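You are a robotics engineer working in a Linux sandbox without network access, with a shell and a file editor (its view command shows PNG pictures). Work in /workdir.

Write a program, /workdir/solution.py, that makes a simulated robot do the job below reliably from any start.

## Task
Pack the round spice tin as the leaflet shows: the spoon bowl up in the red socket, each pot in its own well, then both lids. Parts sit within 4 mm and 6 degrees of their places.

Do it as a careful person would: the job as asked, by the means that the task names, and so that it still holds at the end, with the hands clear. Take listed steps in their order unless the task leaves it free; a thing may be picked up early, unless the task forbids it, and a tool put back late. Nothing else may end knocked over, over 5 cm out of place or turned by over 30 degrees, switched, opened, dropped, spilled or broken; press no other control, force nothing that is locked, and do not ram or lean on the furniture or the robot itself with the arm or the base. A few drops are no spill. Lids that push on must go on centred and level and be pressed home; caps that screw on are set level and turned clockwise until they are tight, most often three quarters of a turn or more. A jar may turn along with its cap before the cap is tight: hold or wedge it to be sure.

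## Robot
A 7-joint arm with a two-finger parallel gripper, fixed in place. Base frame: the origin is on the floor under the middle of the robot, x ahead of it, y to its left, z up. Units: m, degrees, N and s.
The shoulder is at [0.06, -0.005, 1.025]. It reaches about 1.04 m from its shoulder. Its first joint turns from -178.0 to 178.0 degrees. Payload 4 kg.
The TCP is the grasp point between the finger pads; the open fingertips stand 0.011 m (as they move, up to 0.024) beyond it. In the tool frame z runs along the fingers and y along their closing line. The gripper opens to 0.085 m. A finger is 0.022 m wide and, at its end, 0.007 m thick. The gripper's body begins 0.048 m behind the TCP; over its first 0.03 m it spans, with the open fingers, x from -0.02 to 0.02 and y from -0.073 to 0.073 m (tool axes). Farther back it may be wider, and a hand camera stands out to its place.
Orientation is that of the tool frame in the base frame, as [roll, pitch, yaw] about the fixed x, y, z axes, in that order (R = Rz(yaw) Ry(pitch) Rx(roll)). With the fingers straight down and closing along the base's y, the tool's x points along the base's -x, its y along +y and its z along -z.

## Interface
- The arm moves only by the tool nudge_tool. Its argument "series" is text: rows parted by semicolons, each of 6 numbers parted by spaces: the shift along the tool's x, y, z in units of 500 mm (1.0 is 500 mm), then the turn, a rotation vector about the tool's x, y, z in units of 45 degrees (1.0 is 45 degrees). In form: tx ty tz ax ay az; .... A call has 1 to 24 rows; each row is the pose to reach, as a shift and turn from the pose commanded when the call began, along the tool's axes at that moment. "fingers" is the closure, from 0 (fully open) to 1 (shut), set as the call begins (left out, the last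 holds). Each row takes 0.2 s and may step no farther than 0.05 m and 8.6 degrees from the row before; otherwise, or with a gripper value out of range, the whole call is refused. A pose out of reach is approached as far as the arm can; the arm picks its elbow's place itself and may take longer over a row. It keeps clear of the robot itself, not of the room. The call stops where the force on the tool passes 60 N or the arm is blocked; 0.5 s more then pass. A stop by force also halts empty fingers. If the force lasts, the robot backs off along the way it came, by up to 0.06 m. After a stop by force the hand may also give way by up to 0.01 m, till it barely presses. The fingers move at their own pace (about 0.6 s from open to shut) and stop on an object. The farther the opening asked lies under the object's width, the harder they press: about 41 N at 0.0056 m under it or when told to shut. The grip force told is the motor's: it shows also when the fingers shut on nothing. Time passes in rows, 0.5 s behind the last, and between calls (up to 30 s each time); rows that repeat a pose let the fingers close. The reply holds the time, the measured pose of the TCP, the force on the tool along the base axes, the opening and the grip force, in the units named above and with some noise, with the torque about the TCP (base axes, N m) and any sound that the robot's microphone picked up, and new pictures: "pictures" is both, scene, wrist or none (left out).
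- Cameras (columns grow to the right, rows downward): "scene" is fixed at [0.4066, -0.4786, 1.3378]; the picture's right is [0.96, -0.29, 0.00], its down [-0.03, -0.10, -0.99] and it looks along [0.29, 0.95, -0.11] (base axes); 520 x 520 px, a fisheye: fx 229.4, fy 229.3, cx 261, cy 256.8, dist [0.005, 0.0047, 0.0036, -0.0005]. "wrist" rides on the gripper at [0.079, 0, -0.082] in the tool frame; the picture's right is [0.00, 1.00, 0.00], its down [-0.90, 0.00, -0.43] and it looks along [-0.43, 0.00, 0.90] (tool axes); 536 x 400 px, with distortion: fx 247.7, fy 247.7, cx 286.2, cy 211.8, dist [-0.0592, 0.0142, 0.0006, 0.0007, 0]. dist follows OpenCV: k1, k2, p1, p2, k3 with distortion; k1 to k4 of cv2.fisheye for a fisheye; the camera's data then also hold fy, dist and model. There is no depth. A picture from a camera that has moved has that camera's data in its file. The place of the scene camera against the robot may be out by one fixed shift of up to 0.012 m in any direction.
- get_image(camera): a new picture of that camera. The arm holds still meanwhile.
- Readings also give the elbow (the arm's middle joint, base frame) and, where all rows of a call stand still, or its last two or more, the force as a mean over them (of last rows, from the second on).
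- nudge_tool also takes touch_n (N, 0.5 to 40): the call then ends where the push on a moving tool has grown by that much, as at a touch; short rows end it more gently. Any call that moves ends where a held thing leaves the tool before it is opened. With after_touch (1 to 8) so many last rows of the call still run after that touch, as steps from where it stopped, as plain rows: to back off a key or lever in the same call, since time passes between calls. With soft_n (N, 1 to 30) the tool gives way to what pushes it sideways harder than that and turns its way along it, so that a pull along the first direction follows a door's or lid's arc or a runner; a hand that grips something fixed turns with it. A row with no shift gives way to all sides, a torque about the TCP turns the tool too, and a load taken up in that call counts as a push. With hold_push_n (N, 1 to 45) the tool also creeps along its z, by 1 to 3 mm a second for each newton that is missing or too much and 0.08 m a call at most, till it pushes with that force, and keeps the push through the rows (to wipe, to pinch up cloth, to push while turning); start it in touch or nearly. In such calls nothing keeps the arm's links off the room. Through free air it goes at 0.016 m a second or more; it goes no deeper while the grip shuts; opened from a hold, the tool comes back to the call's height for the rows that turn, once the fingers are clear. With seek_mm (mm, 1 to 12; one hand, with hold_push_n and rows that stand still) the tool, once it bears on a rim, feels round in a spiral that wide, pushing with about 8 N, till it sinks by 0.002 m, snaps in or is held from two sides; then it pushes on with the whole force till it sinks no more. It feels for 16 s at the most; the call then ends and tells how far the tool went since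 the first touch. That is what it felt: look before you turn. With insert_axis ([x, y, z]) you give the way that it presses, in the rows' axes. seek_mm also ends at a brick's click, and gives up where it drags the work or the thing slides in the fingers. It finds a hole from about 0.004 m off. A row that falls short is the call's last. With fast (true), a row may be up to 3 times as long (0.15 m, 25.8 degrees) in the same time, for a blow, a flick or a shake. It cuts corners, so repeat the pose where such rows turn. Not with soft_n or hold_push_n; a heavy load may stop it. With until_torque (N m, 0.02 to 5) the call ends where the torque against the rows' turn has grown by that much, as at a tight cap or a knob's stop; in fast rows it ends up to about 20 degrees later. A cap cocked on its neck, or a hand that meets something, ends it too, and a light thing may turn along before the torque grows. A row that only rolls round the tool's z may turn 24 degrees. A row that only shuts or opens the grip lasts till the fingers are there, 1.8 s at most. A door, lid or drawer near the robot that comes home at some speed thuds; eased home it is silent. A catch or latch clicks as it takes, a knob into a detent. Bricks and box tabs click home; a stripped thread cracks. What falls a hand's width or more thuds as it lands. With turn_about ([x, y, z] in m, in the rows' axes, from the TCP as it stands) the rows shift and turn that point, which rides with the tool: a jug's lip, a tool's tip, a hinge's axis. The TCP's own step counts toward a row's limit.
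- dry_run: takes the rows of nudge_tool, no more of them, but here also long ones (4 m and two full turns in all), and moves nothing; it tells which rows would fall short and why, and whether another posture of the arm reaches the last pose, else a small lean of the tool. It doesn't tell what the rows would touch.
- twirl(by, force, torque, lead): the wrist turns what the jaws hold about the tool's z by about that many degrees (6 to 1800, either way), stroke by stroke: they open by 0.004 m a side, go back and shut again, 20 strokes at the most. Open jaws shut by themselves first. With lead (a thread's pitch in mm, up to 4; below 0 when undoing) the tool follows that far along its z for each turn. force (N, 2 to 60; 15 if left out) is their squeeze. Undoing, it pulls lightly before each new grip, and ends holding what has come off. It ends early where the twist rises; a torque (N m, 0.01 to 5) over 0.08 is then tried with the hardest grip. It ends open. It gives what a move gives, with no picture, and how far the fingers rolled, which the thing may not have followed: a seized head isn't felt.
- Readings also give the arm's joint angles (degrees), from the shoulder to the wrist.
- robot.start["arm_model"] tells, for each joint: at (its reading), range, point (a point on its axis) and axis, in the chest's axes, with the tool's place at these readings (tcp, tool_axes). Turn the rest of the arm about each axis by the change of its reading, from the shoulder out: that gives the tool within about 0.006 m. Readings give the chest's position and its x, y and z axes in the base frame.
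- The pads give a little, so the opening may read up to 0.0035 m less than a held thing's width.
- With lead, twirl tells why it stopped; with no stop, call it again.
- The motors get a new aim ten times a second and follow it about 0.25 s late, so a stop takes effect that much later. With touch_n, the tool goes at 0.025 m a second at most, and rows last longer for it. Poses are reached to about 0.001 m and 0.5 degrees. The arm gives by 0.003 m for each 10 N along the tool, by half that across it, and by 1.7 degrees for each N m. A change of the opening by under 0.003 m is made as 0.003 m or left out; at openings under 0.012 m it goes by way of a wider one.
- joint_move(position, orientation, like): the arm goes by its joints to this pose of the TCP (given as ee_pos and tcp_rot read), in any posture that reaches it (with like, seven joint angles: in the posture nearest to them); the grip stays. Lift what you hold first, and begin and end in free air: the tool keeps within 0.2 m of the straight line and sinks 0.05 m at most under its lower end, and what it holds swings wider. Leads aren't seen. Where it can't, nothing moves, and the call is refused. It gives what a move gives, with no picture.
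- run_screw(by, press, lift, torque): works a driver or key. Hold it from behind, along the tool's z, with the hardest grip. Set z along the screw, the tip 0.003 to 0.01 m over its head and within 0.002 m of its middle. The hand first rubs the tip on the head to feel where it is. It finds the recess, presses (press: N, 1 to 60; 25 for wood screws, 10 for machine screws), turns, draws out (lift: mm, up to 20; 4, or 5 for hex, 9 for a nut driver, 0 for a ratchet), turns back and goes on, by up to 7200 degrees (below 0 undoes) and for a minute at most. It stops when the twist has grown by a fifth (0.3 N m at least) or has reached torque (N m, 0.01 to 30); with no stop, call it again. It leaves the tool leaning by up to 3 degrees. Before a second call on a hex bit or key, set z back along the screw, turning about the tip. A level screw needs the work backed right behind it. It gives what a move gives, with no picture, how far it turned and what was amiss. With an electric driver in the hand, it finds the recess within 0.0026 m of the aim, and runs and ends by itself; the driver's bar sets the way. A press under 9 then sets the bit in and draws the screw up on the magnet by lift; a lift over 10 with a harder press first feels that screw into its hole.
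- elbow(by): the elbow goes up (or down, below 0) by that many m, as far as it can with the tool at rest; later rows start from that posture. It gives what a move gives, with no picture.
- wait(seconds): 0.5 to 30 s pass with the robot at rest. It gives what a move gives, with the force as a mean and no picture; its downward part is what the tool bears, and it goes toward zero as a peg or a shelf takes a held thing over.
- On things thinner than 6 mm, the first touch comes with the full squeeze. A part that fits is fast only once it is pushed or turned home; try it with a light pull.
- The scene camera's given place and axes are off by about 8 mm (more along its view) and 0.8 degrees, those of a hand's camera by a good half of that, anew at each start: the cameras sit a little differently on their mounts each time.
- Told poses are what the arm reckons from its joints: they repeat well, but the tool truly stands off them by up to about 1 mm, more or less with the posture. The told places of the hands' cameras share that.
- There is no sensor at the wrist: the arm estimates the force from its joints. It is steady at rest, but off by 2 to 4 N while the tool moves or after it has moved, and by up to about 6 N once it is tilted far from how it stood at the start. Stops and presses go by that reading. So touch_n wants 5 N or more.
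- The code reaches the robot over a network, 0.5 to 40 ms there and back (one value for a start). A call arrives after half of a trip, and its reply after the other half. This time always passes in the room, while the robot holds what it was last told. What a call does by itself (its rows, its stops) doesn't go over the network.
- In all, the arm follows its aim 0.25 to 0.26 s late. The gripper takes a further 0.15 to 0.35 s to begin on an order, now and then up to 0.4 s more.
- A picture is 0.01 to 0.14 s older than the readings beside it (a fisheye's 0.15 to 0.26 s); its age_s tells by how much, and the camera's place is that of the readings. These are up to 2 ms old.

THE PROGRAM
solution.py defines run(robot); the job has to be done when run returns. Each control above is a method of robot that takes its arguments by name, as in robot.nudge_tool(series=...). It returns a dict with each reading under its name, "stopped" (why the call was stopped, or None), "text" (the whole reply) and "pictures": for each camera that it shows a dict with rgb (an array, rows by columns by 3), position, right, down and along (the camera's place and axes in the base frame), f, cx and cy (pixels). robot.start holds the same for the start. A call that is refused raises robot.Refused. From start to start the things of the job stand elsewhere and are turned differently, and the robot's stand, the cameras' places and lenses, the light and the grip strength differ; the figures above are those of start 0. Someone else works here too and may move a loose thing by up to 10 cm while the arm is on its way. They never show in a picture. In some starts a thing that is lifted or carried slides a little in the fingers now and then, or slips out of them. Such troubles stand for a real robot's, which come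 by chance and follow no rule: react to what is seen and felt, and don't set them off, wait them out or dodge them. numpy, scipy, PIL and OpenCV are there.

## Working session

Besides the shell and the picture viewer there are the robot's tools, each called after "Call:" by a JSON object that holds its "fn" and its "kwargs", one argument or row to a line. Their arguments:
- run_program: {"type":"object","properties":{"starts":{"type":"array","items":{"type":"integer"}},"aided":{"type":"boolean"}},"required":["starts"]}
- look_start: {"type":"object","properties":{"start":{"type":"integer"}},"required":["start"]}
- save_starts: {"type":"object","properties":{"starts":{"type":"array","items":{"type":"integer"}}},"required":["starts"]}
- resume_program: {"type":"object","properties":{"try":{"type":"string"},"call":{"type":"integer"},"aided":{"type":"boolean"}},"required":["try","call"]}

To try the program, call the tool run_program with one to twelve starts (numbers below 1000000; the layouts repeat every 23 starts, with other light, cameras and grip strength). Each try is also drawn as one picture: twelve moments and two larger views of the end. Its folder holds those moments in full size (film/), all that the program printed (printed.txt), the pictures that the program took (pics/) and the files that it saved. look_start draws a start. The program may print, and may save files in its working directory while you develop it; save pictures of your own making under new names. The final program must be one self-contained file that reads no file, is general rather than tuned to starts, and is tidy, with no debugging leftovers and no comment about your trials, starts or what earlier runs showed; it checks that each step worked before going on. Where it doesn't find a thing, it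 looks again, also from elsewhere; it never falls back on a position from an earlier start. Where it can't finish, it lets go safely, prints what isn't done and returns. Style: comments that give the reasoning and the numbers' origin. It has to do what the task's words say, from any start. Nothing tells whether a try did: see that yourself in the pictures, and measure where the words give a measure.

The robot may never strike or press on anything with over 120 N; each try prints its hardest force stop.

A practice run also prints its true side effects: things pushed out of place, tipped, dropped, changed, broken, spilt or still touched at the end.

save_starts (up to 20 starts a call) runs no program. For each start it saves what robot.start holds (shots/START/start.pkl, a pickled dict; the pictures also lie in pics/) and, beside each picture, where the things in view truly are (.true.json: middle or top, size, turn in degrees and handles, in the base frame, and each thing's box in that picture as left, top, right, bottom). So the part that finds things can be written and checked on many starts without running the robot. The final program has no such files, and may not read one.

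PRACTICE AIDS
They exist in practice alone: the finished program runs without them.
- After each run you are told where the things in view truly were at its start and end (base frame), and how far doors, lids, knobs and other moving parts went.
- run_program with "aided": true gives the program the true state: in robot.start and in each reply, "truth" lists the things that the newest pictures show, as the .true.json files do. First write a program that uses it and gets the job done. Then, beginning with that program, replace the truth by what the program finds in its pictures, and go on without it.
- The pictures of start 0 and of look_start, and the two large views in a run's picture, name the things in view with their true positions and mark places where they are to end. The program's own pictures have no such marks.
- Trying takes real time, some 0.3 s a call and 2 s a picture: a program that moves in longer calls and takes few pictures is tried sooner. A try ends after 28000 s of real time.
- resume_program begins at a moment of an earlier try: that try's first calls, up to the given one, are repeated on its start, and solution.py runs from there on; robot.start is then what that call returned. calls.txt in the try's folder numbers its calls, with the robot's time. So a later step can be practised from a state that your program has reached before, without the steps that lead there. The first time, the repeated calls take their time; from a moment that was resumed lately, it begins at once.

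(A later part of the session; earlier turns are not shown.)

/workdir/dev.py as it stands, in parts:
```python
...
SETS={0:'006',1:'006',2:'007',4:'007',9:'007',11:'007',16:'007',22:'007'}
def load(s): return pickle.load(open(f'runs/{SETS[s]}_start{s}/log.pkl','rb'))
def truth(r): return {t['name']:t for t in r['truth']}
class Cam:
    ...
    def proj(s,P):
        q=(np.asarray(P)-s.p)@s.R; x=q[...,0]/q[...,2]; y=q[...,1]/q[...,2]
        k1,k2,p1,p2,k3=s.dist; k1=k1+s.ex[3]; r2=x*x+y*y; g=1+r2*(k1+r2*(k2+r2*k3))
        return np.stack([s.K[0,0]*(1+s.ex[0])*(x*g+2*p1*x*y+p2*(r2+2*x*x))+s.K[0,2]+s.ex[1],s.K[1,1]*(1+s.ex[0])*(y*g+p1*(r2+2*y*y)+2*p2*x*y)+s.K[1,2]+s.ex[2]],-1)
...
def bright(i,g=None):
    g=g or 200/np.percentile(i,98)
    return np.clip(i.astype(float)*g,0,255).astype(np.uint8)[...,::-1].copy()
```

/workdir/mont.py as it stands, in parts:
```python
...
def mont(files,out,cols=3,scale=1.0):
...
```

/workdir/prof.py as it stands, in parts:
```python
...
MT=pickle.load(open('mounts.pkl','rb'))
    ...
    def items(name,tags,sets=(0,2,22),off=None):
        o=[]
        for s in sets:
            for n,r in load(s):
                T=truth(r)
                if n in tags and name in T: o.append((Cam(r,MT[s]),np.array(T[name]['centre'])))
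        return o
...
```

View /workdir/v/a.png

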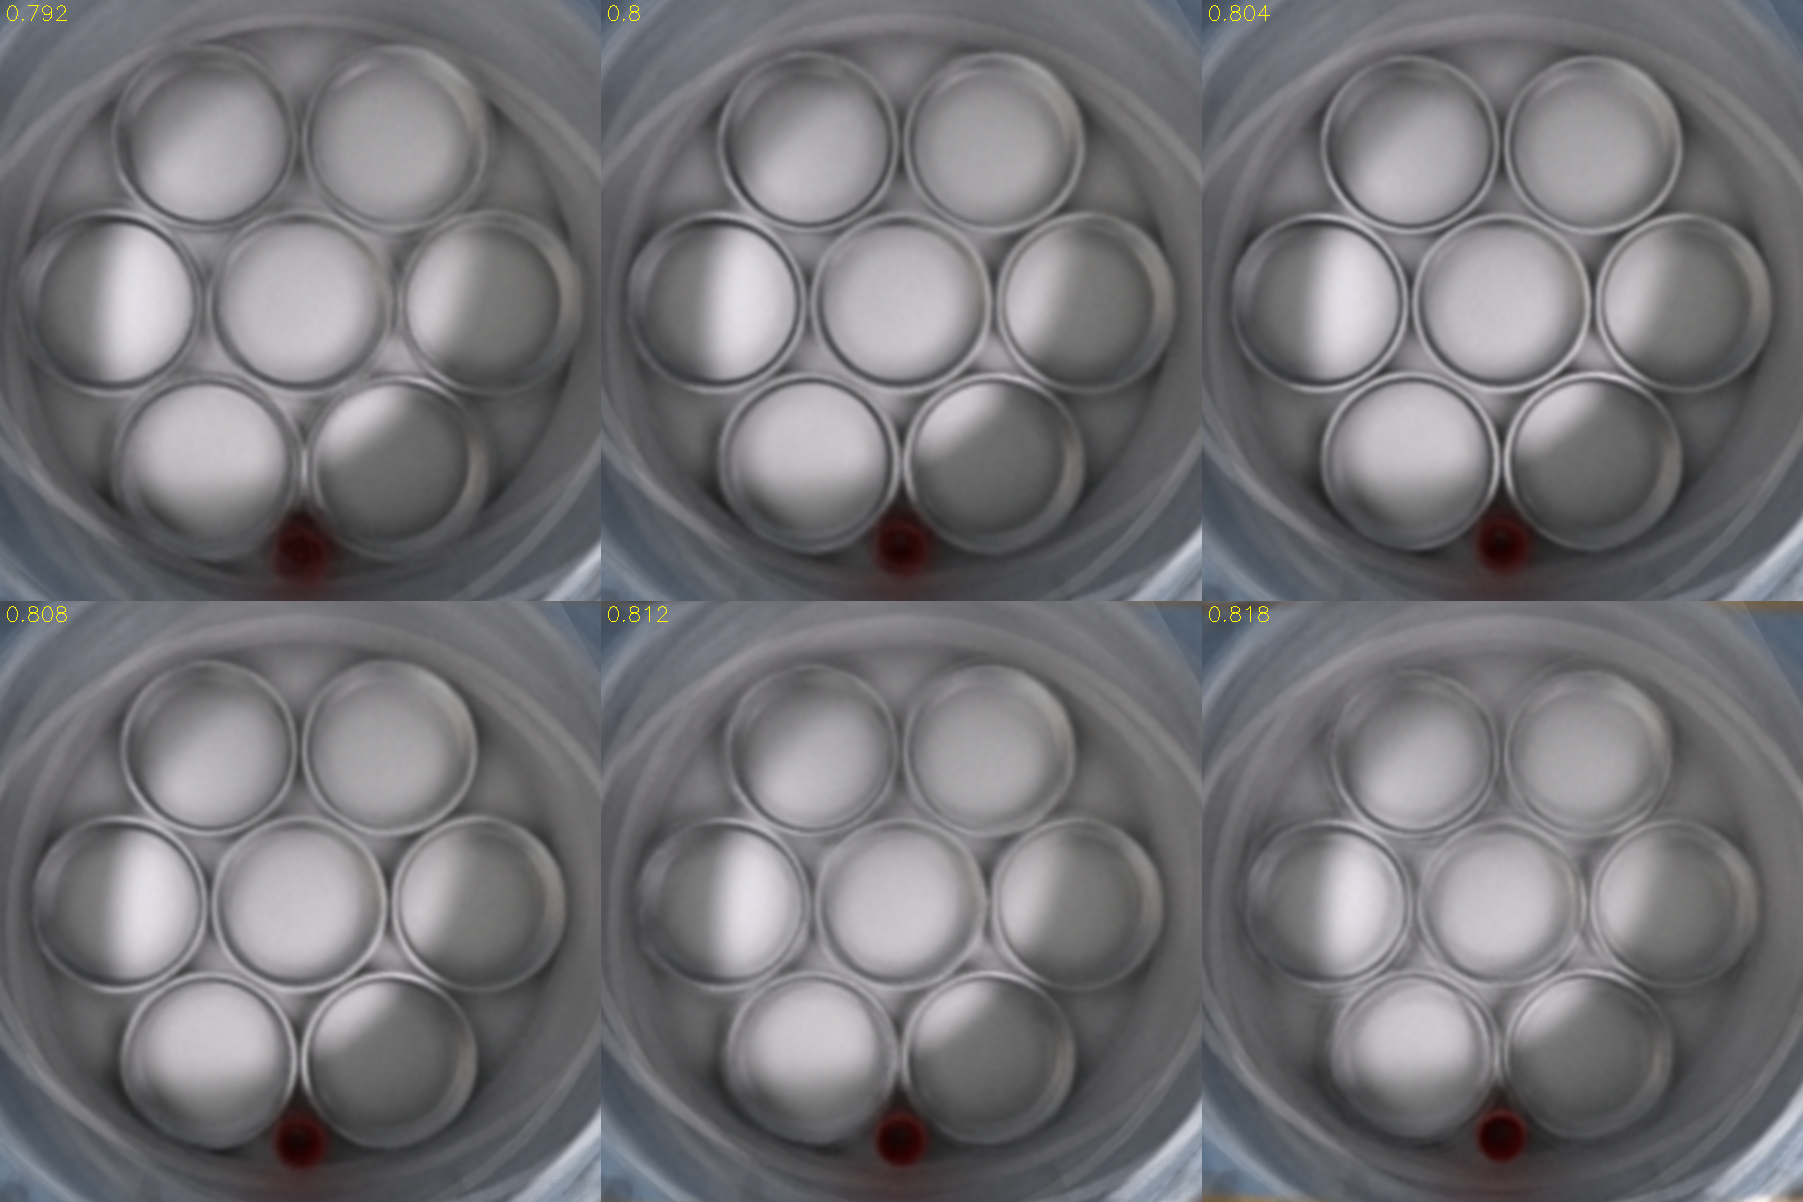

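View /workdir/v/b.png

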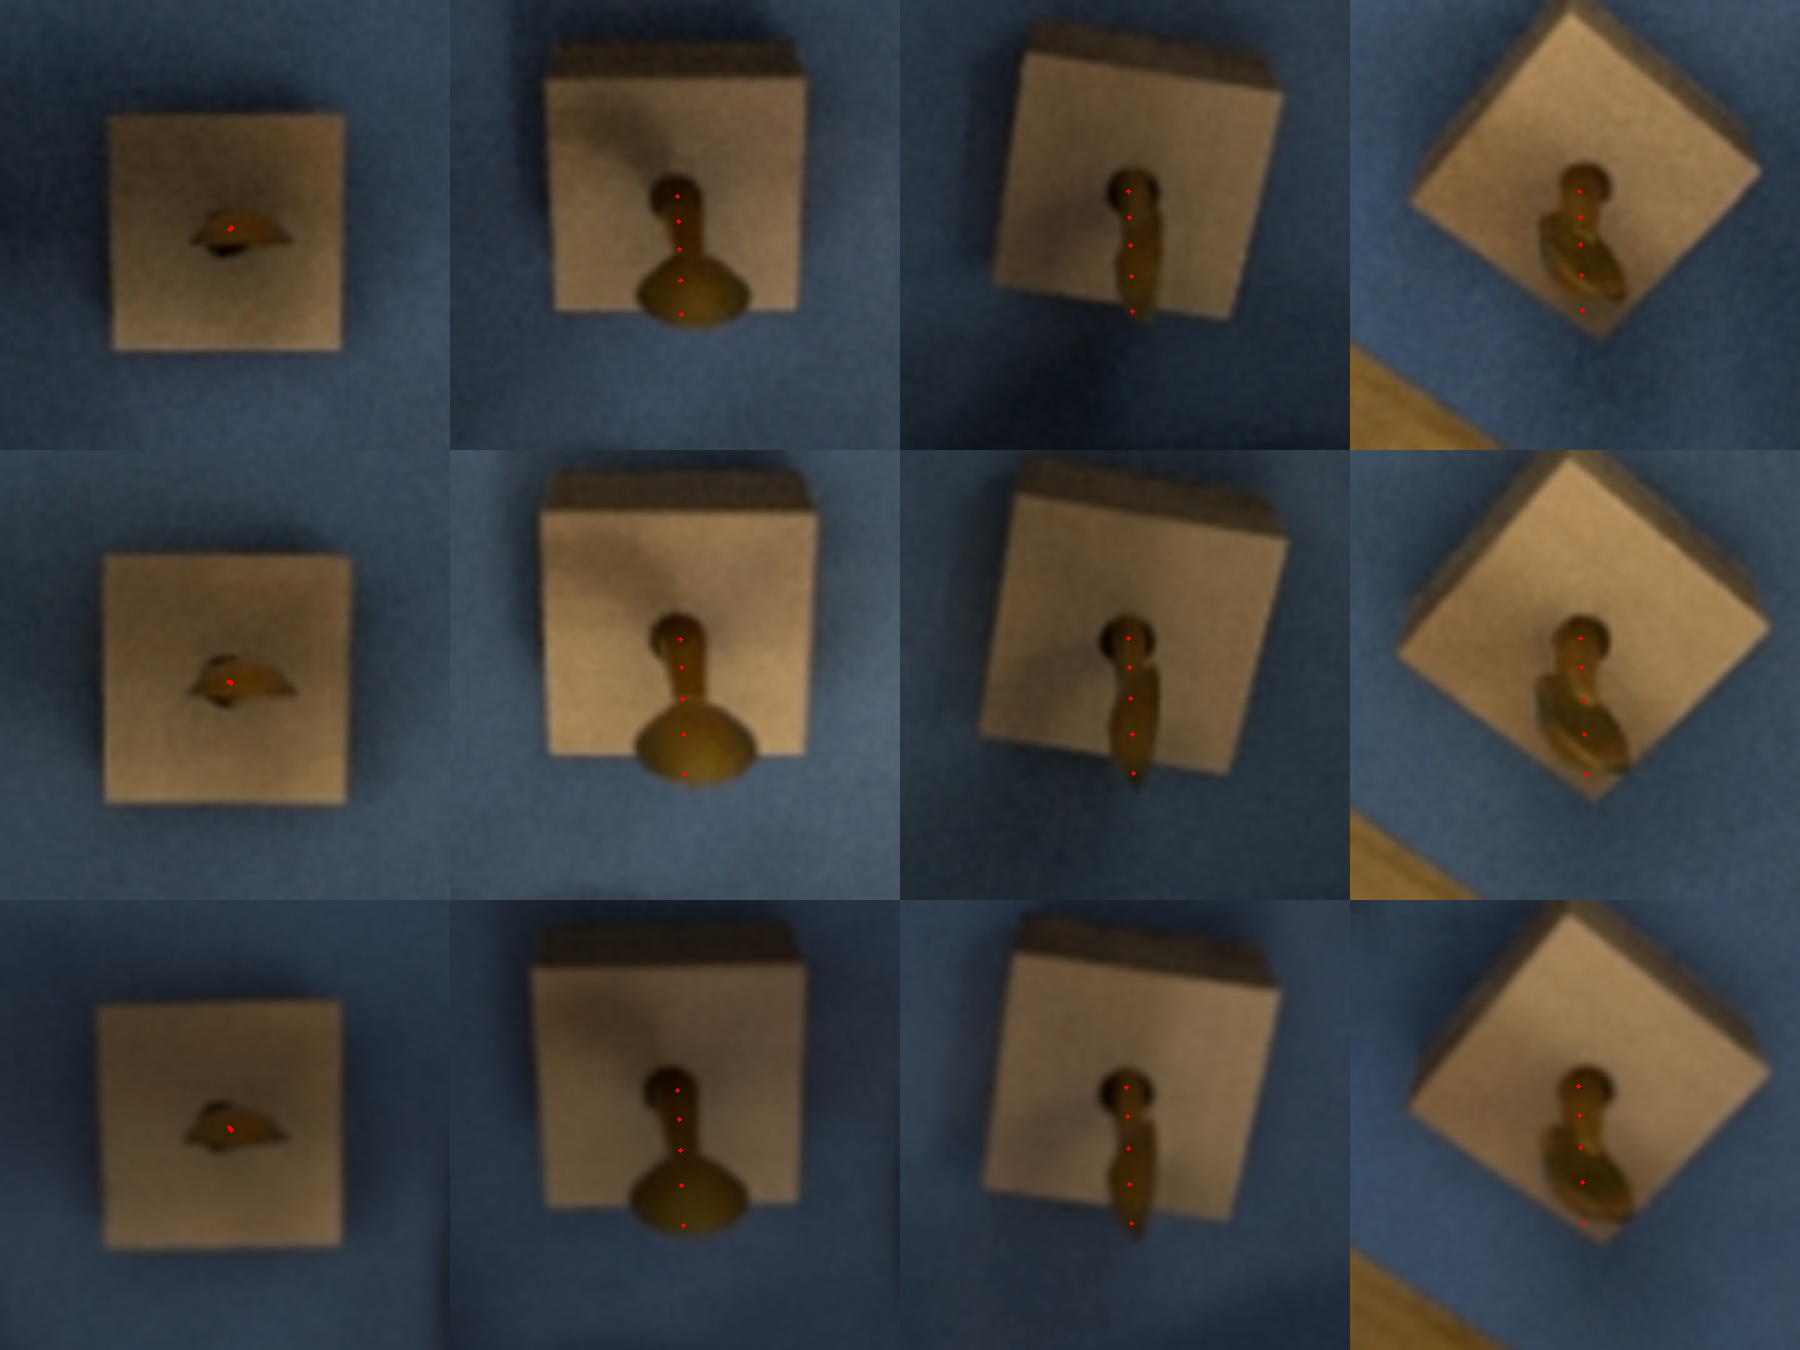

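```bash
cd /workdir; cat > t1.py <<'E'
from prof import *
for n,r in load(11):
    T=truth(r); print(n,r['time_s'],r['ee_pos'],T.get('round spice tin',{}).get('centre'),end=' | ')
ims=[]
for s in SETS:
    r=load(s)[-1][1]; c=Cam(r,MT[s]); p=np.array(truth(r)['spice leaflet']['centre'])
    up=np.array([0.193,0,0.265]); up/=np.linalg.norm(up)
    V,U=np.meshgrid(np.arange(0.13,-0.08,-0.00045),np.arange(0.21,-0.21,-0.00045),indexing='ij')
    uv=c.proj(p+V[...,None]*up+U[...,None]*np.array([0,1,0])).astype(np.float32)
    ims.append(bright(cv2.remap(c.rgb,uv[...,0],uv[...,1],cv2.INTER_CUBIC)))
mont(ims,'v/a.png',2,0.9)
E
python3 t1.py
```

```text
survey 11.6 [0.4999, -0.1499, 1.1496] [0.668, 0.124, 0.832] | survey 13.9 [0.5003, 0.1208, 1.1498] [0.668, 0.124, 0.832] | survey 16.2 [0.5001, 0.4207, 1.1502] [0.668, 0.124, 0.832] | tin 20.4 [0.6124, 0.1241, 0.9536] [0.668, 0.124, 0.832] | tin 22.2 [0.56, 0.1249, 0.9522] [0.668, 0.124, 0.832] | tin 25.7 [0.6675, 0.0694, 0.9738] [0.668, 0.124, 0.832] | tin 28.0 [0.6737, 0.1187, 0.9839] [0.668, 0.124, 0.832] | tin 30.8 [0.6717, 0.1345, 1.0402] [0.668, 0.124, 0.832] | tin 33.5 [0.6789, 0.1243, 1.0405] [0.668, 0.124, 0.832] | tin 36.8 [0.6675, 0.2077, 0.9595] [0.668, 0.124, 0.832] | tin 39.0 [0.6806, 0.1408, 0.9827] [0.668, 0.124, 0.832] | tin 41.7 [0.6399, 0.172, 0.9341] [0.647, 0.146, 0.832] | tin 44.2 [0.6129, 0.1243, 0.9845] [0.647, 0.146, 0.832] | tin 45.7 [0.6129, 0.1243, 0.9845] [0.647, 0.146, 0.832] | tin 47.3 [0.6129, 0.1243, 0.9845] [0.647, 0.146, 0.832] | spoon 50.6 [0.662, -0.0278, 0.922] [0.647, 0.146, 0.832] | spoon 52.1 [0.7166, -0.0278, 0.899] [0.647, 0.146, 0.832] | spoon 55.1 [0.7171, -0.0277, 0.8992] [0.647, 0.146, 0.832] | spoon 57.6 [0.7167, -0.0278, 0.8991] [0.647, 0.146, 0.832] | steel 63.7 [0.6074, -0.2498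, 0.9472] [0.647, 0.146, 0.832] | steel 65.3 [0.6623, -0.2734, 0.8767] [0.647, 0.146, 0.832] | steel 67.8 [0.6622, -0.2737, 0.8769] [0.647, 0.146, 0.832] | clear 74.1 [0.5468, 0.4682, 0.9564] [0.647, 0.146, 0.832] | clear 75.8 [0.6218, 0.5413, 0.8673] [0.647, 0.146, 0.832] | red 81.1 [0.5971, 0.3562, 0.9161] [0.647, 0.146, 0.832] | orange 84.6 [0.6674, 0.3518, 0.9154] [0.647, 0.146, 0.832] | brown 88.2 [0.7373, 0.3569, 0.9155] [0.647, 0.146, 0.832] | white 91.7 [0.741, 0.2795, 0.9149] [0.647, 0.146, 0.832] | black 95.3 [0.6665, 0.2744, 0.9156] [0.647, 0.146, 0.832] | green 99.0 [0.5927, 0.2788, 0.9157] [0.647, 0.146, 0.832] | yellow 103.5 [0.586, -0.0045, 0.9159] [0.647, 0.146, 0.832] | leaflet 108.1 [0.7175, 0.3444, 1.1197] [0.647, 0.146, 0.832] | 
```

View /workdir/v/a.png

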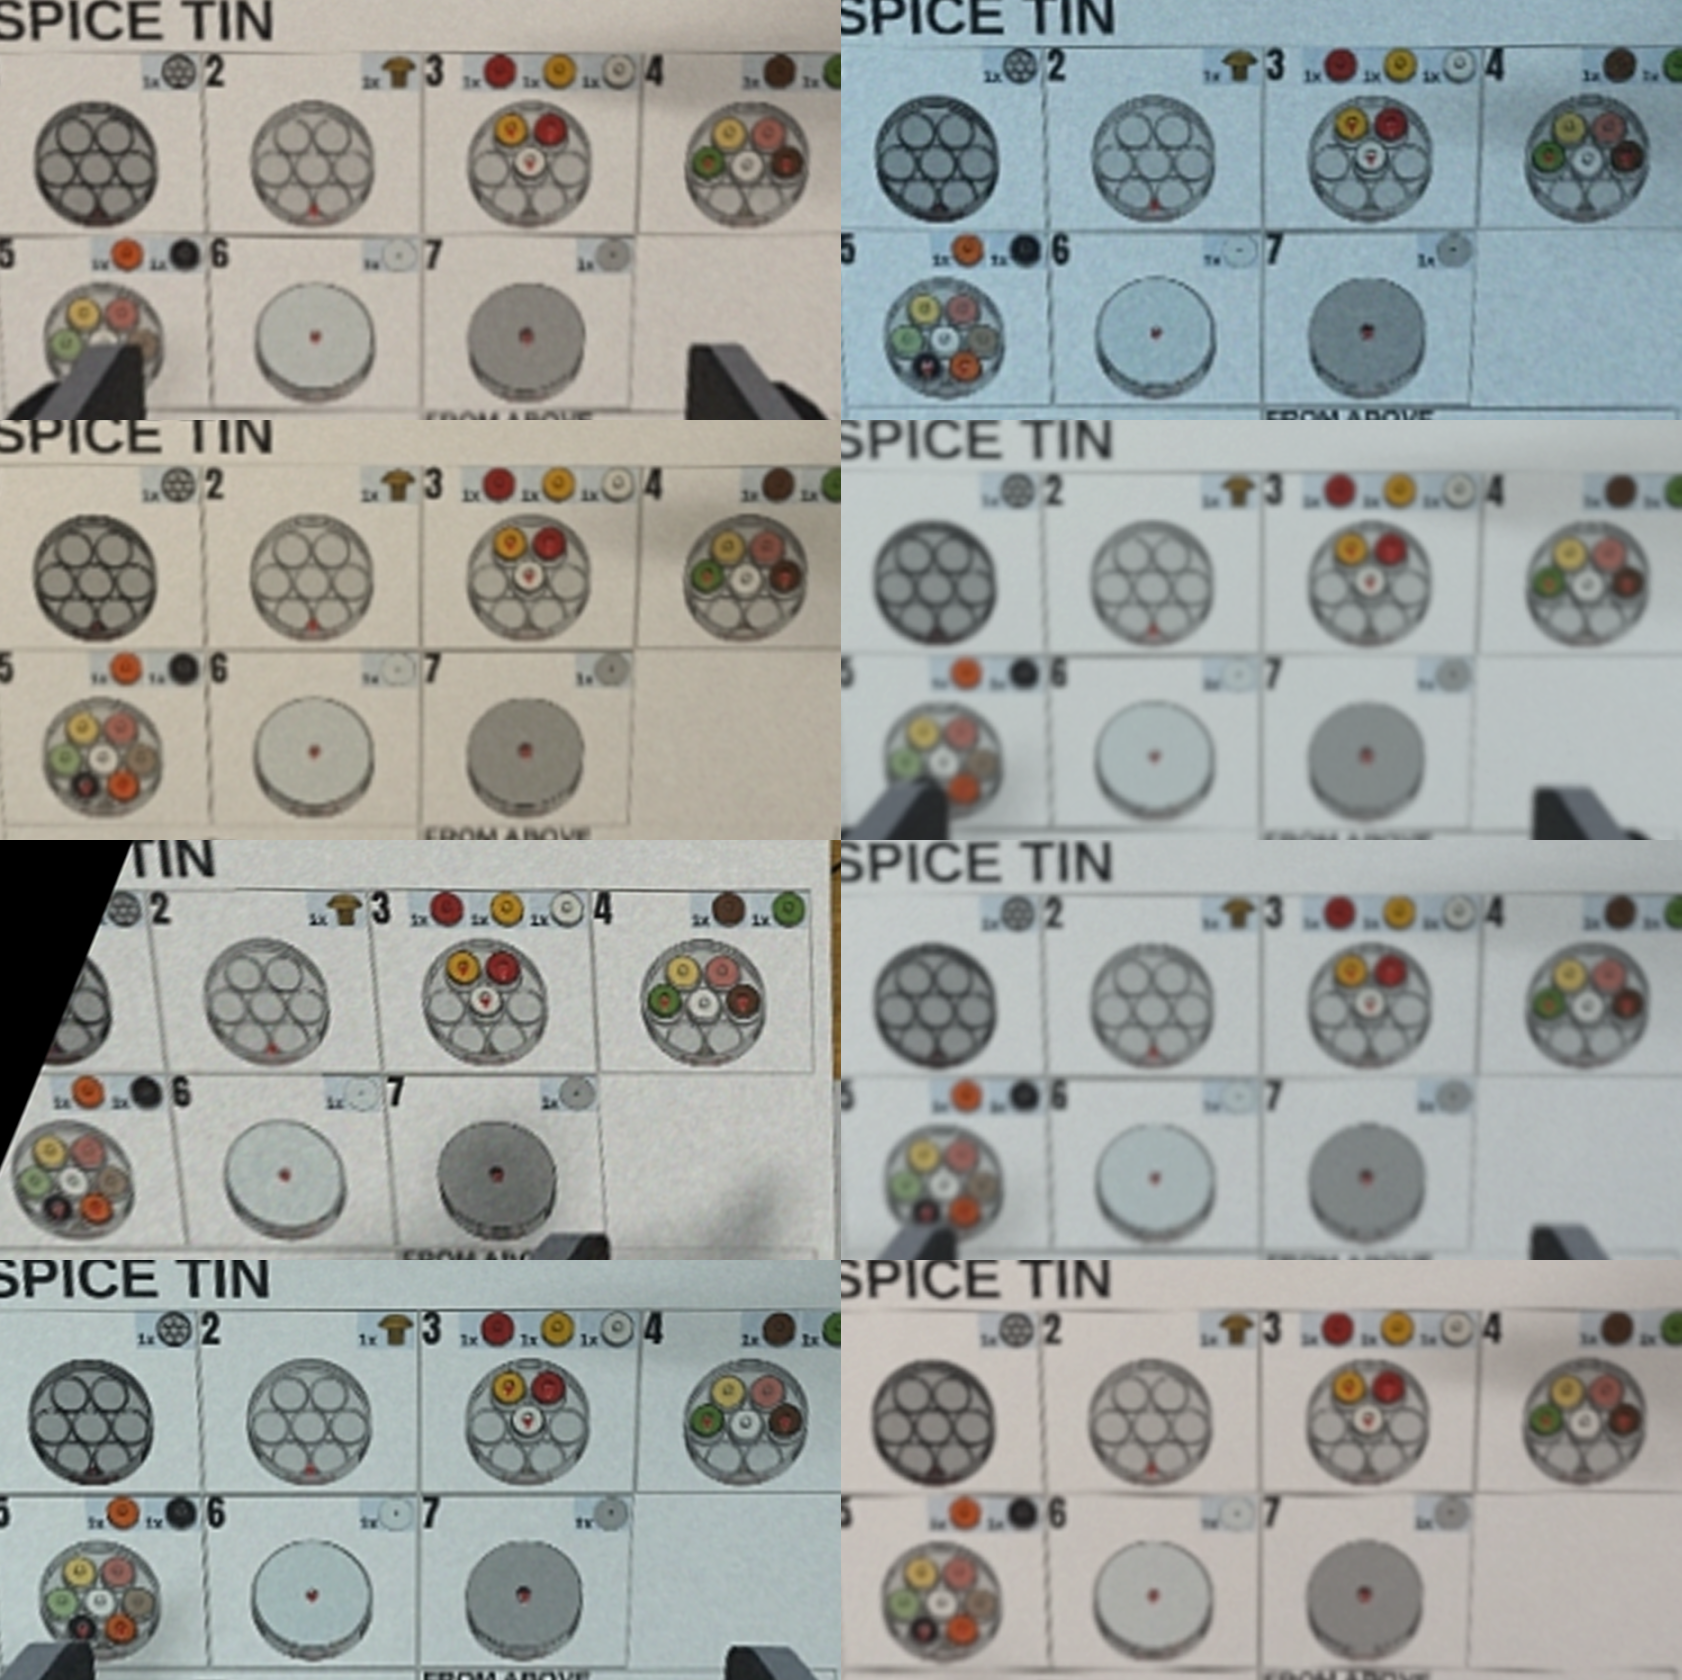

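```bash
cd /workdir; cat > aided.py <<'E'
import numpy as np, cv2, pickle
from scipy.spatial.transform import Rotation as Rot
SH=np.array([0.06,-0.005,1.025]); UP=np.array([0,0,1.])
def wrap(a): return (a+180)%360-180
def rz(a): return Rot.from_euler('z',a,degrees=True).as_matrix()
def rot(az=0.,lean=0.): return rz(az)@Rot.from_euler('y',-lean,degrees=True).as_matrix()@np.diag([1.,-1,-1])
def heading(R): return np.degrees(np.arctan2(R[0,1],-R[1,1]))
def azim(p): return np.degrees(np.arctan2(p[1]-SH[1],p[0]-SH[0]))
def unit(a): return np.array([np.cos(np.radians(a)),np.sin(np.radians(a)),0])
def reachable(p,R,lim=0.718):
    w=p-0.3095*R[:,2]-SH; d=np.linalg.norm(w)
    if d>lim: return False
    u=w/d; a=(0.4208**2-0.3143**2+d*d)/(2*d); n=UP-u*u[2]; n/=np.linalg.norm(n)
    f=w-(a*u+np.sqrt(0.4208**2-a*a)*n)
    return np.degrees(np.arccos(f@R[:,2]/0.3143))<110
def tip(g): return 0.011+np.sqrt(0.0571**2-(0.0376-(0.085-g)/2)**2)-0.0437
class Arm:
    def __init__(s,robot):
        s.r=robot; s.last=robot.start; s.sync(); s.log=[]; s.T={}
    def sync(s):
        s.p=np.array(s.last['ee_pos']); s.R=Rot.from_euler('xyz',s.last['tcp_rot'],degrees=True).as_matrix()
    def go(s,p,R=None,step=0.045,hold=0,gap=None,**kw):
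        p=np.array(p,float); R=s.R if R is None else R
        if gap is not None: kw['fingers']=float(np.clip(1-gap/0.0853,0,1))
        a0=heading(s.R); j7=s.last['joint angles'][6]
        r0=j7+wrap(a0-azim(s.p)-j7); a0=azim(s.p)+r0; a1=azim(p)+wrap(heading(R)-azim(p))
        if abs(wrap(a1-a0))<15: a1=a0+wrap(a1-a0)
        Q0=rz(-a0)@s.R; w=Rot.from_matrix(rz(-a1)@R@Q0.T).as_rotvec()
        n=max(1,int(np.ceil(np.linalg.norm(p-s.p)/step)),int(np.ceil(np.hypot(np.degrees(np.linalg.norm(w)),a1-a0)/8.3)))
        path=[(s.p+(p-s.p)*k/n,rz(a0+(a1-a0)*k/n)@Rot.from_rotvec(w*k/n).as_matrix()@Q0) for k in range(1,n+1)]
        while path:
            part,path=path[:20],path[20:]
            if not path: part+=[part[-1]]*hold
            rows=[np.r_[s.R.T@(q-s.p)/0.5,Rot.from_matrix(s.R.T@Q).as_rotvec(degrees=True)/45] for q,Q in part]
            k2=dict(kw)
            if path: k2.pop('pictures',None)
            s.last=s.r.nudge_tool(series=';'.join(' '.join('%.5f'%v for v in r) for r in rows),**k2)
            s.T.update({t['name']:t for t in s.last.get('truth',[])})
            s.p,s.R=part[-1]
            e=np.linalg.norm(s.p-s.last['ee_pos']); ea=np.degrees(Rot.from_matrix(s.R.T@Rot.from_euler('xyz',s.last['tcp_rot'],degrees=True).as_matrix()).magnitude())
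            if s.last['stopped'] or e>0.004 or ea>1.5 or 'hold_push_n' in kw:
                print('   STOP',s.last['stopped'],round(e,4),round(ea,1),s.last['ee_pos'],s.last['force'],{k:v for k,v in s.last.items() if k not in ('stopped','text','time_s','ee_pos','tcp_rot','force','ft_torque','finger_gap','finger_force','joint angles','elbow','chest position','chest axes','truth','pictures',"joints allow a turn about the tool's z of")}); s.sync(); break
        return s.last
    def home(s,p,R):
        s.last=s.r.joint_move(position=list(map(float,p)),orientation=list(map(float,Rot.from_matrix(R).as_euler('xyz',degrees=True))),like=[azim(p),20,0,80,0,55,0]); s.sync()
    def shot(s,name,p=None,R=None,hold=2,**kw):
        r=s.go(s.p if p is None else p,R,hold=hold,pictures='wrist',**kw)
        s.log.append((name,r))
        return r
    def say(s,tag,name):
        r=s.last; t=[t for t in r.get('truth',[]) if t['name']==name]
        print(tag,r['ee_pos'],'gap',r['finger_gap'],r['finger_force'],'F',r['force'],r.get('sound',''),[(t['centre'],t['yaw'],t['tilt'],t['foot_top_z']) for t in t])
    def at(s,name): return np.array(s.T[name]['centre'])
CAM=np.array([0.077,0,-0.0825])
def viewpose(target,dist,az,lean,off=12):
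    R=rot(az,lean); an=np.radians(25.4-off)
    v=R@np.array([-np.sin(an),0,np.cos(an)])
    return target-dist*v-R@CAM,R
WELLS={'red':150,'yellow':-150,'white':None,'brown':90,'green':-90,'orange':30,'black':-30}
def knob_pose(xy,zbase,az,lean,g):
    R=rot(az,lean); L=np.radians(lean)
    c=np.r_[xy[:2],zbase+0.002+0.011*abs(np.sin(L))+0.012*np.cos(L)]
    return c-R[:,2]*(tip(g)-0.012),R
def pick(a,name,zbase_off,g,lift):
    for k in range(3):
        c=a.at(name); zb=a.T[name]['foot_top_z'][1]-zbase_off
        for lean in range(0,50,2):
            p,R=knob_pose(c,zb,azim(c),lean,g)
            if reachable(p,R) and reachable(p+UP*lift,R,0.728): break
        a.go(np.r_[a.p[:2],max(a.p[2],p[2]+lift)])
        a.go(p+UP*lift,R,gap=0.05)
        a.shot(name+' hover',p+UP*0.04,R)
        if np.linalg.norm(a.at(name)-c)<0.002: break
        print('MOVED',name,c,a.at(name))
    a.shot(name+' down',p,R,step=0.01,gap=g+0.022); a.say(name+' down lean %d'%lean,name)
    a.shot(name+' shut',hold=4,gap=0); a.say('  shut',name)
    a.shot(name+' up',p+UP*lift,step=0.025); a.say('  up',name)
    return lean,R.T@(c-p)
def run(robot):
    try: job(robot)
    finally: pickle.dump(A.log,open('log.pkl','wb'))
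def job(robot):
    global A
    a=A=Arm(robot)
    a.home([0.50,0.12,1.15],rot(0,25))
    for y in (-0.15,0.12,0.42): a.shot('survey',[0.50,y,1.15],rot(0,25))
    TIN='round spice tin'
    tin=a.at(TIN)
    for az,lean,d in ((0,13,0.22),(100,5,0.24),(20,-5,0.28),(-110,5,0.24),(-20,35,0.25)):
        a.shot('tin',*viewpose(tin,d,az,lean))
    S='brass spice spoon'
    c=a.at('spoon rest'); a.shot('spoon',np.r_[c[:2],0.94],rot(0,0),gap=0.04)
    a.shot('spoon',np.r_[c[:2],0.90],rot(0,0))
    c=a.at(S); p=np.array([c[0]+0.004,c[1],0.836+tip(0.016)])
    a.shot('spoon down',p,step=0.01); a.say('spoon down',S)
    a.shot('spoon shut',hold=4,gap=0); a.say('  shut',S)
    a.shot('spoon up',p+UP*0.1,step=0.015); a.say('  up',S)
    for k in range(2):
        tin=a.at(TIN); out=a.T[TIN]['yaw']-90
        q=tin+unit(out)*0.074; q[2]=p[2]
        a.shot('spoon over',q+UP*0.1,rot(out+180,0)); a.say('  over',S)
    a.shot('spoon near',q+UP*0.032,step=0.015); a.say('  near',S)
    a.shot('spoon in',q+UP*0.004,step=0.004,touch_n=6); a.say('  in',S)
    a.shot('spoon open',hold=3,gap=0.024); a.say('  open',S)
    a.shot('spoon left',a.p+UP*0.08,step=0.015); a.say('  left',S)
    for col,ang in WELLS.items():
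        N=col+' spice pot'
        lean,off=pick(a,N,0.016,0.015,0.105)
        for k in range(2):
            tin=a.at(TIN); out=a.T[TIN]['yaw']-90
            w=tin+(0 if ang is None else unit(out+ang)*0.061); w[2]=0.819
            if ang is None: az=azim(w)
            else:
                opts=[out+ang+d for d in (0,15,-15,30,-30,45,-45)]+([out+ang+180+d for d in (0,15,-15,30,-30)] if lean<8 else [])
                opts=[z for z in opts if abs(wrap(z-azim(w)))<150 and reachable(w-rot(z,lean)@off+UP*0.1,rot(z,lean))]
                az=opts[0] if opts else azim(w)
                if k==0: print('  az',az,len(opts))
            R=rot(az,lean); q=w-R@off
            a.shot(N+' over',q+UP*0.1,R)
        a.say('  over',N)
        a.shot(N+' near',q+UP*0.02,step=0.02); a.say('  near',N)
        a.shot(N+' in',q-UP*0.004,step=0.004,touch_n=6); a.say('  in',N)
        a.shot(N+' open',hold=3,gap=0.024); a.say('  open',N)
        a.shot(N+' left',a.p+UP*0.08,step=0.02); a.say('  left',N)
    for N,zo,g,zt in (('clear inner lid',0.016,0.016,0.862),('steel tin lid',0.020,0.024,0.885)):
        lean,off=pick(a,N,zo,g,0.115)
        for k in range(2):
            w=a.at(TIN); w[2]=zt; R=rot(azim(w),lean); q=w-R@off
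            a.shot(N+' over',q+UP*0.05,R); a.say('  over',N)
        a.shot(N+' near',q+UP*0.028,step=0.02); a.say('  near',N)
        a.shot(N+' in',q-UP*0.008,step=0.004,touch_n=6); a.say('  in',N)
        a.shot(N+' press',a.p-UP*0.012,step=0.002,touch_n=30); a.say('  press',N)
        a.shot(N+' open',hold=3,gap=0.05); a.say('  open',N)
        a.shot(N+' left',a.p+UP*0.08,step=0.02); a.say('  left',N)
    a.shot('end',*viewpose(a.at(TIN),0.28,0,20))
E
cp aided.py solution.py
```

```text
(no output)
```

Call:
{"fn": "run_program", "kwargs": {
  "starts": [0],
  "aided": true
}}

```text
start 0: the program ran to its end; ended at 261 s after 132 calls; force stops 0; side effects: none; picture: runs/008_start0/film.png
truly, at the start (base frame, m): round spice tin middle [0.568, 0.124, 0.832], turned -90.0 degrees; white spice pot middle [0.642, 0.279, 0.816], turned -90.0 degrees; yellow spice pot middle [0.518, -0.028, 0.816], turned -90.0 degrees; red spice pot middle [0.47, 0.366, 0.816], turned 100.0 degrees; green spice pot middle [0.494, 0.279, 0.816], turned -90.0 degrees; brown spice pot middle [0.638, 0.356, 0.816], turned -90.0 degrees; black spice pot middle [0.568, 0.274, 0.816], turned -90.0 degrees; orange spice pot middle [0.568, 0.351, 0.816], turned -90.0 degrees; brass spice spoon middle [0.618, -0.029, 0.822], turned -90.0 degrees; clear inner lid middle [0.568, 0.504, 0.798], turned -90.0 degrees; steel tin lid middle [0.564, -0.218, 0.807], turned -119.0 degrees; long blue board middle [0.568, 0.144, 0.784], turned -90.0 degrees; spoon rest middle [0.618, -0.028, 0.8], turned -90.0 degrees; spice leaflet middle [0.78, 0.34, 0.913], turned -90.0 degrees
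truly, at the end (base frame, m): round spice tin middle [0.568, 0.124, 0.832], turned -90.0 degrees; steel tin lid middle [0.569, 0.125, 0.885], turned -82.0 degrees; long blue board middle [0.568, 0.144, 0.784], turned -90.0 degrees; spoon rest middle [0.618, -0.028, 0.8], turned -90.0 degrees; spice leaflet middle [0.78, 0.34, 0.913], turned -90.0 degrees; foil sachet middle [0.809, 0.06, 0.784], turned -99.0 degrees; tear strip middle [0.849, 0.053, 0.784], turned -99.0 degrees; teaspoon middle [0.795, -0.06, 0.787], turned -8.0 degrees
truly, parts that move: kettle lid turns from 0 (shut) to 82 (open) degrees: -0 at the start, -0 to -0 on the way, -0 at the end; dial turns from 0 (shut) to 355 (open) degrees: 0 at the start, 0 to 0 on the way, 0 at the end
}
  in [0.5669, 0.1235, 0.883] gap 0.0159 41.1 F [-2.5, 0.0, 1.2]  [([0.568, 0.124, 0.862], -121.0, 0, [0.853, 0.872])]
   STOP None 0.012 0.2 [0.5671, 0.1236, 0.883] [-8.2, -2.1, 22.0] {'mean force': [-8.21, -2.06, 21.86]}
  press [0.5671, 0.1236, 0.883] gap 0.0159 40.3 F [-8.2, -2.1, 22.0]  [([0.569, 0.124, 0.862], -121.0, 0, [0.853, 0.872])]
  open [0.5669, 0.1234, 0.883] gap 0.0496 0.0 F [-2.8, 0.4, 0.1]  [([0.569, 0.123, 0.862], -121.0, 0, [0.853, 0.872])]
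   STOP None 0.0117 0.0 [0.5666, 0.1231, 0.9513] [-0.1, 0.7, -2.0] {'mean force': [-0.15, 0.69, -1.61]}
  left [0.5666, 0.1231, 0.9513] gap 0.0496 0.0 F [-0.1, 0.7, -2.0]  [([0.569, 0.123, 0.862], -121.0, 0, [0.853, 0.872])]
steel tin lid down lean 0 [0.5641, -0.2176, 0.8305] gap 0.0455 0.0 F [-1.0, -0.8, 2.5]  [([0.564, -0.218, 0.807], -119.0, 0, [0.789, 0.825])]
  shut [0.5641, -0.2176, 0.8306] gap 0.0237 40.9 F [-1.1, -1.3, 2.1]  [([0.564, -0.218, 0.807], -119.0, 0, [0.789, 0.825])]
  up [0.5644, -0.2179, 0.946] gap 0.0237 40.7 F [-1.6, -0.2, -3.4]  [([0.564, -0.218, 0.922], -119.0, 0, [0.904, 0.94])]
  over [0.5689, 0.1243, 0.9592] gap 0.0237 41.2 F [-0.7, -0.9, -2.1]  [([0.569, 0.124, 0.935], -82.0, 0, [0.917, 0.954])]
  over [0.5689, 0.124, 0.9589] gap 0.0237 40.6 F [-0.7, -0.9, -2.1]  [([0.569, 0.124, 0.935], -82.0, 0, [0.917, 0.953])]
  near [0.5688, 0.1241, 0.9365] gap 0.0237 40.9 F [-1.4, -1.1, 0.0]  [([0.569, 0.124, 0.913], -82.0, 0, [0.894, 0.931])]
   STOP stopped in row 10: the force on the tool changed by as much as was asked; the commanded pose now lies on the row's line, as far along as the tool got 0.0084 0.2 [0.5691, 0.1246, 0.9093] [-0.8, -0.1, -1.0] {'stopped in row 10': "the force on the tool changed by as much as was asked; the commanded pose now lies on the row's line, as far along as the tool got"}
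  in [0.5691, 0.1246, 0.9093] gap 0.0237 41.0 F [-0.8, -0.1, -1.0]  [([0.569, 0.124, 0.886], -82.0, 0, [0.868, 0.904])]
   STOP None 0.0114 0.3 [0.5689, 0.1249, 0.9087] [-2.5, -1.3, 16.5] {'mean force': [-2.53, -1.29, 16.58]}
  press [0.5689, 0.1249, 0.9087] gap 0.0237 40.3 F [-2.5, -1.3, 16.5]  [([0.569, 0.125, 0.885], -82.0, 0, [0.867, 0.903])]
  open [0.5689, 0.1249, 0.9087] gap 0.05 0.0 F [-1.0, -0.3, 0.8]  [([0.569, 0.125, 0.885], -82.0, 0, [0.867, 0.903])]
   STOP None 0.0111 0.0 [0.5687, 0.1242, 0.9776] [0.5, -1.6, -2.1] {'mean force': [0.26, -1.66, -1.81]}
  left [0.5687, 0.1242, 0.9776] gap 0.05 0.1 F [0.5, -1.6, -2.1]  [([0.569, 0.125, 0.885], -82.0, 0, [0.867, 0.903])]
```

```bash
cd /workdir; cut -c1-210 runs/008_start0/printed.txt | sed 's/the force on the tool changed.*as the tool got /TOUCH /' | head -48;  cut -c1-210 runs/008_start0/printed.txt | sed 's/the force on the tool changed.*as the tool got /TOUCH /' | grep -E "^  left|clear" 
```

```text
spoon down [0.6226, -0.0279, 0.8599] gap 0.0403 0.1 F [-0.5, 0.3, 1.0]  [([0.618, -0.029, 0.822], -90.0, 2, [0.793, 0.851])]
  shut [0.6226, -0.0279, 0.8601] gap 0.0159 40.6 F [-0.5, 0.1, 1.3]  [([0.618, -0.028, 0.822], -90.0, 0, [0.793, 0.851])]
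  up [0.6224, -0.028, 0.9599] gap 0.0159 40.0 F [-0.1, -0.8, -2.1]  [([0.618, -0.028, 0.922], -90.0, 0, [0.893, 0.951])]
  over [0.4937, 0.1239, 0.9595] gap 0.0159 40.3 F [-0.9, 0.1, -1.2]  [([0.489, 0.124, 0.922], -90.0, 0, [0.893, 0.951])]
  over [0.4939, 0.1238, 0.9593] gap 0.0159 40.6 F [-1.0, 0.1, -1.2]  [([0.49, 0.124, 0.922], -90.0, 0, [0.893, 0.951])]
  near [0.4937, 0.125, 0.8915] gap 0.0159 40.8 F [-0.4, 0.0, 0.0]  [([0.49, 0.125, 0.854], -90.0, 0, [0.825, 0.883])]
  in [0.4938, 0.1247, 0.8632] gap 0.0159 40.4 F [0.0, -0.1, 1.0]  [([0.49, 0.125, 0.825], -90.0, 0, [0.796, 0.854])]
  open [0.4939, 0.1247, 0.8633] gap 0.0237 0.1 F [-0.2, 0.4, 1.1]  [([0.489, 0.124, 0.822], -91.0, 0, [0.793, 0.851])]
  left [0.494, 0.1243, 0.9437] gap 0.0237 0.1 F [-0.4, 1.0, -2.1]  [([0.489, 0.124, 0.822], -91.0, 0, [0.793, 0.851])]
red spice pot down lean 0 [0.4694, 0.3665, 0.8537] gap 0.0366 0.1 F [-1.0, 1.4, 0.5]  [([0.47, 0.366, 0.816], 100.0, 0, [0.789, 0.844])]
  shut [0.4695, 0.3665, 0.8538] gap 0.0148 40.4 F [-0.8, 1.3, 0.8]  [([0.47, 0.366, 0.817], 100.0, 0, [0.789, 0.844])]
  up [0.4692, 0.3662, 0.959] gap 0.0148 40.9 F [-0.4, 1.8, -0.8]  [([0.469, 0.366, 0.922], 100.0, 0, [0.894, 0.949])]
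  az -30.0 10
  over [0.6209, 0.094, 0.9569] gap 0.0148 40.6 F [-1.0, 0.6, -0.8]  [([0.621, 0.094, 0.919], 28.0, 0, [0.892, 0.947])]
  near [0.6208, 0.0942, 0.8766] gap 0.0148 40.9 F [-0.3, 0.5, 0.9]  [([0.621, 0.094, 0.839], 28.0, 0, [0.812, 0.867])]
   STOP stopped in row 8: TOUCH 0.0047 0.3 [0.6206, 0.0945, 0.8579] [-0.5, 0.9, 0.5] 
  in [0.6206, 0.0945, 0.8579] gap 0.0148 40.9 F [-0.5, 0.9, 0.5]  [([0.621, 0.094, 0.82], 28.0, 0, [0.793, 0.848])]
  open [0.6206, 0.0945, 0.8579] gap 0.0237 0.0 F [-0.5, 0.8, 0.2]  [([0.621, 0.095, 0.82], 28.0, 0, [0.793, 0.848])]
  left [0.6207, 0.094, 0.938] gap 0.0237 0.2 F [-0.3, 0.8, -1.5]  [([0.621, 0.095, 0.82], 28.0, 0, [0.793, 0.848])]
yellow spice pot down lean 0 [0.5184, -0.0283, 0.8541] gap 0.0366 0.0 F [-0.5, -0.2, 0.5]  [([0.518, -0.028, 0.816], -90.0, 0, [0.789, 0.844])]
  shut [0.5184, -0.0283, 0.8539] gap 0.0148 41.1 F [-0.6, -0.2, 0.3]  [([0.518, -0.028, 0.817], -90.0, 1, [0.789, 0.844])]
  up [0.5183, -0.028, 0.9595] gap 0.0148 40.1 F [-1.0, 0.4, -3.7]  [([0.518, -0.028, 0.922], -90.0, 1, [0.895, 0.95])]
  az -330.0 8
  over [0.6212, 0.1543, 0.9574] gap 0.0148 40.3 F [-0.7, 1.0, -1.0]  [([0.621, 0.154, 0.92], -57.0, 1, [0.892, 0.948])]
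  near [0.6206, 0.1545, 0.8767] gap 0.0148 41.1 F [-0.8, 0.2, -0.9]  [([0.62, 0.154, 0.839], -57.0, 1, [0.812, 0.867])]
   STOP stopped in row 8: TOUCH 0.0047 0.1 [0.6216, 0.1547, 0.858] [-0.8, -0.6, 1.4] 
  in [0.6216, 0.1547, 0.858] gap 0.0148 40.7 F [-0.8, -0.6, 1.4]  [([0.621, 0.154, 0.821], -57.0, 0, [0.793, 0.848])]
  open [0.6216, 0.1547, 0.858] gap 0.0237 0.1 F [-0.7, -0.8, 1.0]  [([0.621, 0.154, 0.82], -57.0, 0, [0.793, 0.848])]
  left [0.6215, 0.1547, 0.9381] gap 0.0237 0.0 F [-0.4, 0.9, -2.7]  [([0.621, 0.154, 0.82], -57.0, 0, [0.793, 0.848])]
white spice pot down lean 0 [0.6418, 0.2791, 0.8536] gap 0.0363 0.0 F [-2.0, 0.5, 1.4]  [([0.642, 0.279, 0.816], -90.0, 0, [0.789, 0.844])]
  shut [0.6418, 0.2792, 0.8538] gap 0.0148 40.3 F [-2.0, 0.5, 1.6]  [([0.642, 0.279, 0.817], -90.0, 0, [0.789, 0.844])]
  up [0.6416, 0.279, 0.9587] gap 0.0148 41.2 F [-1.6, 0.4, -1.8]  [([0.642, 0.279, 0.921], -90.0, 0, [0.894, 0.949])]
  over [0.568, 0.1236, 0.957] gap 0.0148 40.3 F [-0.4, 0.5, -1.9]  [([0.568, 0.124, 0.92], -102.0, 1, [0.892, 0.947])]
  near [0.5678, 0.1237, 0.8771] gap 0.0148 40.2 F [-0.9, -0.2, -0.8]  [([0.568, 0.124, 0.84], -102.0, 1, [0.812, 0.868])]
   STOP stopped in row 8: TOUCH 0.0046 0.1 [0.568, 0.1239, 0.8579] [-1.0, -0.1, 1.0] 
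  in [0.568, 0.1239, 0.8579] gap 0.0148 40.2 F [-1.0, -0.1, 1.0]  [([0.568, 0.124, 0.82], -102.0, 0, [0.793, 0.848])]
  open [0.568, 0.1239, 0.8579] gap 0.0237 0.0 F [-0.9, -0.1, 1.0]  [([0.568, 0.124, 0.82], -102.0, 0, [0.793, 0.848])]
  left [0.5671, 0.1239, 0.9377] gap 0.0237 0.1 F [0.6, 0.0, -2.3]  [([0.568, 0.124, 0.82], -102.0, 0, [0.793, 0.848])]
brown spice pot down lean 0 [0.6377, 0.356, 0.8541] gap 0.0363 0.0 F [-1.0, 0.1, 1.9]  [([0.638, 0.356, 0.816], -90.0, 0, [0.789, 0.844])]
  shut [0.6377, 0.356, 0.8543] gap 0.0148 40.8 F [-0.9, 0.0, 2.2]  [([0.638, 0.356, 0.817], -90.0, 0, [0.789, 0.844])]
  up [0.6377, 0.3559, 0.9594] gap 0.0148 40.6 F [-0.2, 0.5, -2.1]  [([0.638, 0.356, 0.922], -90.0, 0, [0.894, 0.949])]
  az -90.0 12
  over [0.5675, 0.0631, 0.9571] gap 0.0148 40.9 F [-0.6, 2.2, -0.4]  [([0.568, 0.063, 0.92], 148.0, 0, [0.892, 0.947])]
  near [0.5679, 0.0632, 0.8771] gap 0.0148 41.6 F [-1.1, -0.7, -0.8]  [([0.568, 0.063, 0.84], 148.0, 0, [0.812, 0.867])]
   STOP stopped in row 8: TOUCH 0.0048 0.3 [0.5685, 0.0632, 0.8581] [-1.7, -0.1, 0.4]
  in [0.5685, 0.0632, 0.8581] gap 0.0148 40.8 F [-1.7, -0.1, 0.4]  [([0.569, 0.063, 0.82], 148.0, 0, [0.793, 0.848])]
  open [0.5686, 0.0632, 0.8581] gap 0.0237 0.0 F [-1.4, -0.1, 0.0]  [([0.569, 0.063, 0.82], 148.0, 0, [0.793, 0.848])]
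  left [0.5687, 0.0628, 0.9381] gap 0.0237 0.1 F [-0.2, -0.7, -1.2]  [([0.569, 0.063, 0.82], 148.0, 0, [0.793, 0.848])]
  left [0.494, 0.1243, 0.9437] gap 0.0237 0.1 F [-0.4, 1.0, -2.1]  [([0.489, 0.124, 0.822], -91.0, 0, [0.793, 0.851])]
  left [0.6207, 0.094, 0.938] gap 0.0237 0.2 F [-0.3, 0.8, -1.5]  [([0.621, 0.095, 0.82], 28.0, 0, [0.793, 0.848])]
  left [0.6215, 0.1547, 0.9381] gap 0.0237 0.0 F [-0.4, 0.9, -2.7]  [([0.621, 0.154, 0.82], -57.0, 0, [0.793, 0.848])]
  left [0.5671, 0.1239, 0.9377] gap 0.0237 0.1 F [0.6, 0.0, -2.3]  [([0.568, 0.124, 0.82], -102.0, 0, [0.793, 0.848])]
  left [0.5687, 0.0628, 0.9381] gap 0.0237 0.1 F [-0.2, -0.7, -1.2]  [([0.569, 0.063, 0.82], 148.0, 0, [0.793, 0.848])]
  left [0.5677, 0.1845, 0.938] gap 0.0237 0.2 F [-1.8, 0.3, -1.7]  [([0.568, 0.184, 0.82], -34.0, 0, [0.793, 0.848])]
  left [0.5155, 0.0935, 0.9386] gap 0.0237 0.1 F [-1.1, 1.1, -1.4]  [([0.516, 0.094, 0.82], 100.0, 0, [0.793, 0.848])]
  left [0.5148, 0.1554, 0.9386] gap 0.0237 0.0 F [-0.9, 1.0, -1.5]  [([0.515, 0.155, 0.82], 31.0, 0, [0.793, 0.848])]
clear inner lid down lean 6 [0.5675, 0.5031, 0.8192] gap 0.0377 0.0 F [-0.4, 0.1, 0.7]  [([0.568, 0.504, 0.798], -90.0, 0, [0.789, 0.808])]
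  left [0.5666, 0.1231, 0.9513] gap 0.0496 0.0 F [-0.1, 0.7, -2.0]  [([0.569, 0.123, 0.862], -121.0, 0, [0.853, 0.872])]
  left [0.5687, 0.1242, 0.9776] gap 0.05 0.1 F [0.5, -1.6, -2.1]  [([0.569, 0.125, 0.885], -82.0, 0, [0.867, 0.903])]
```

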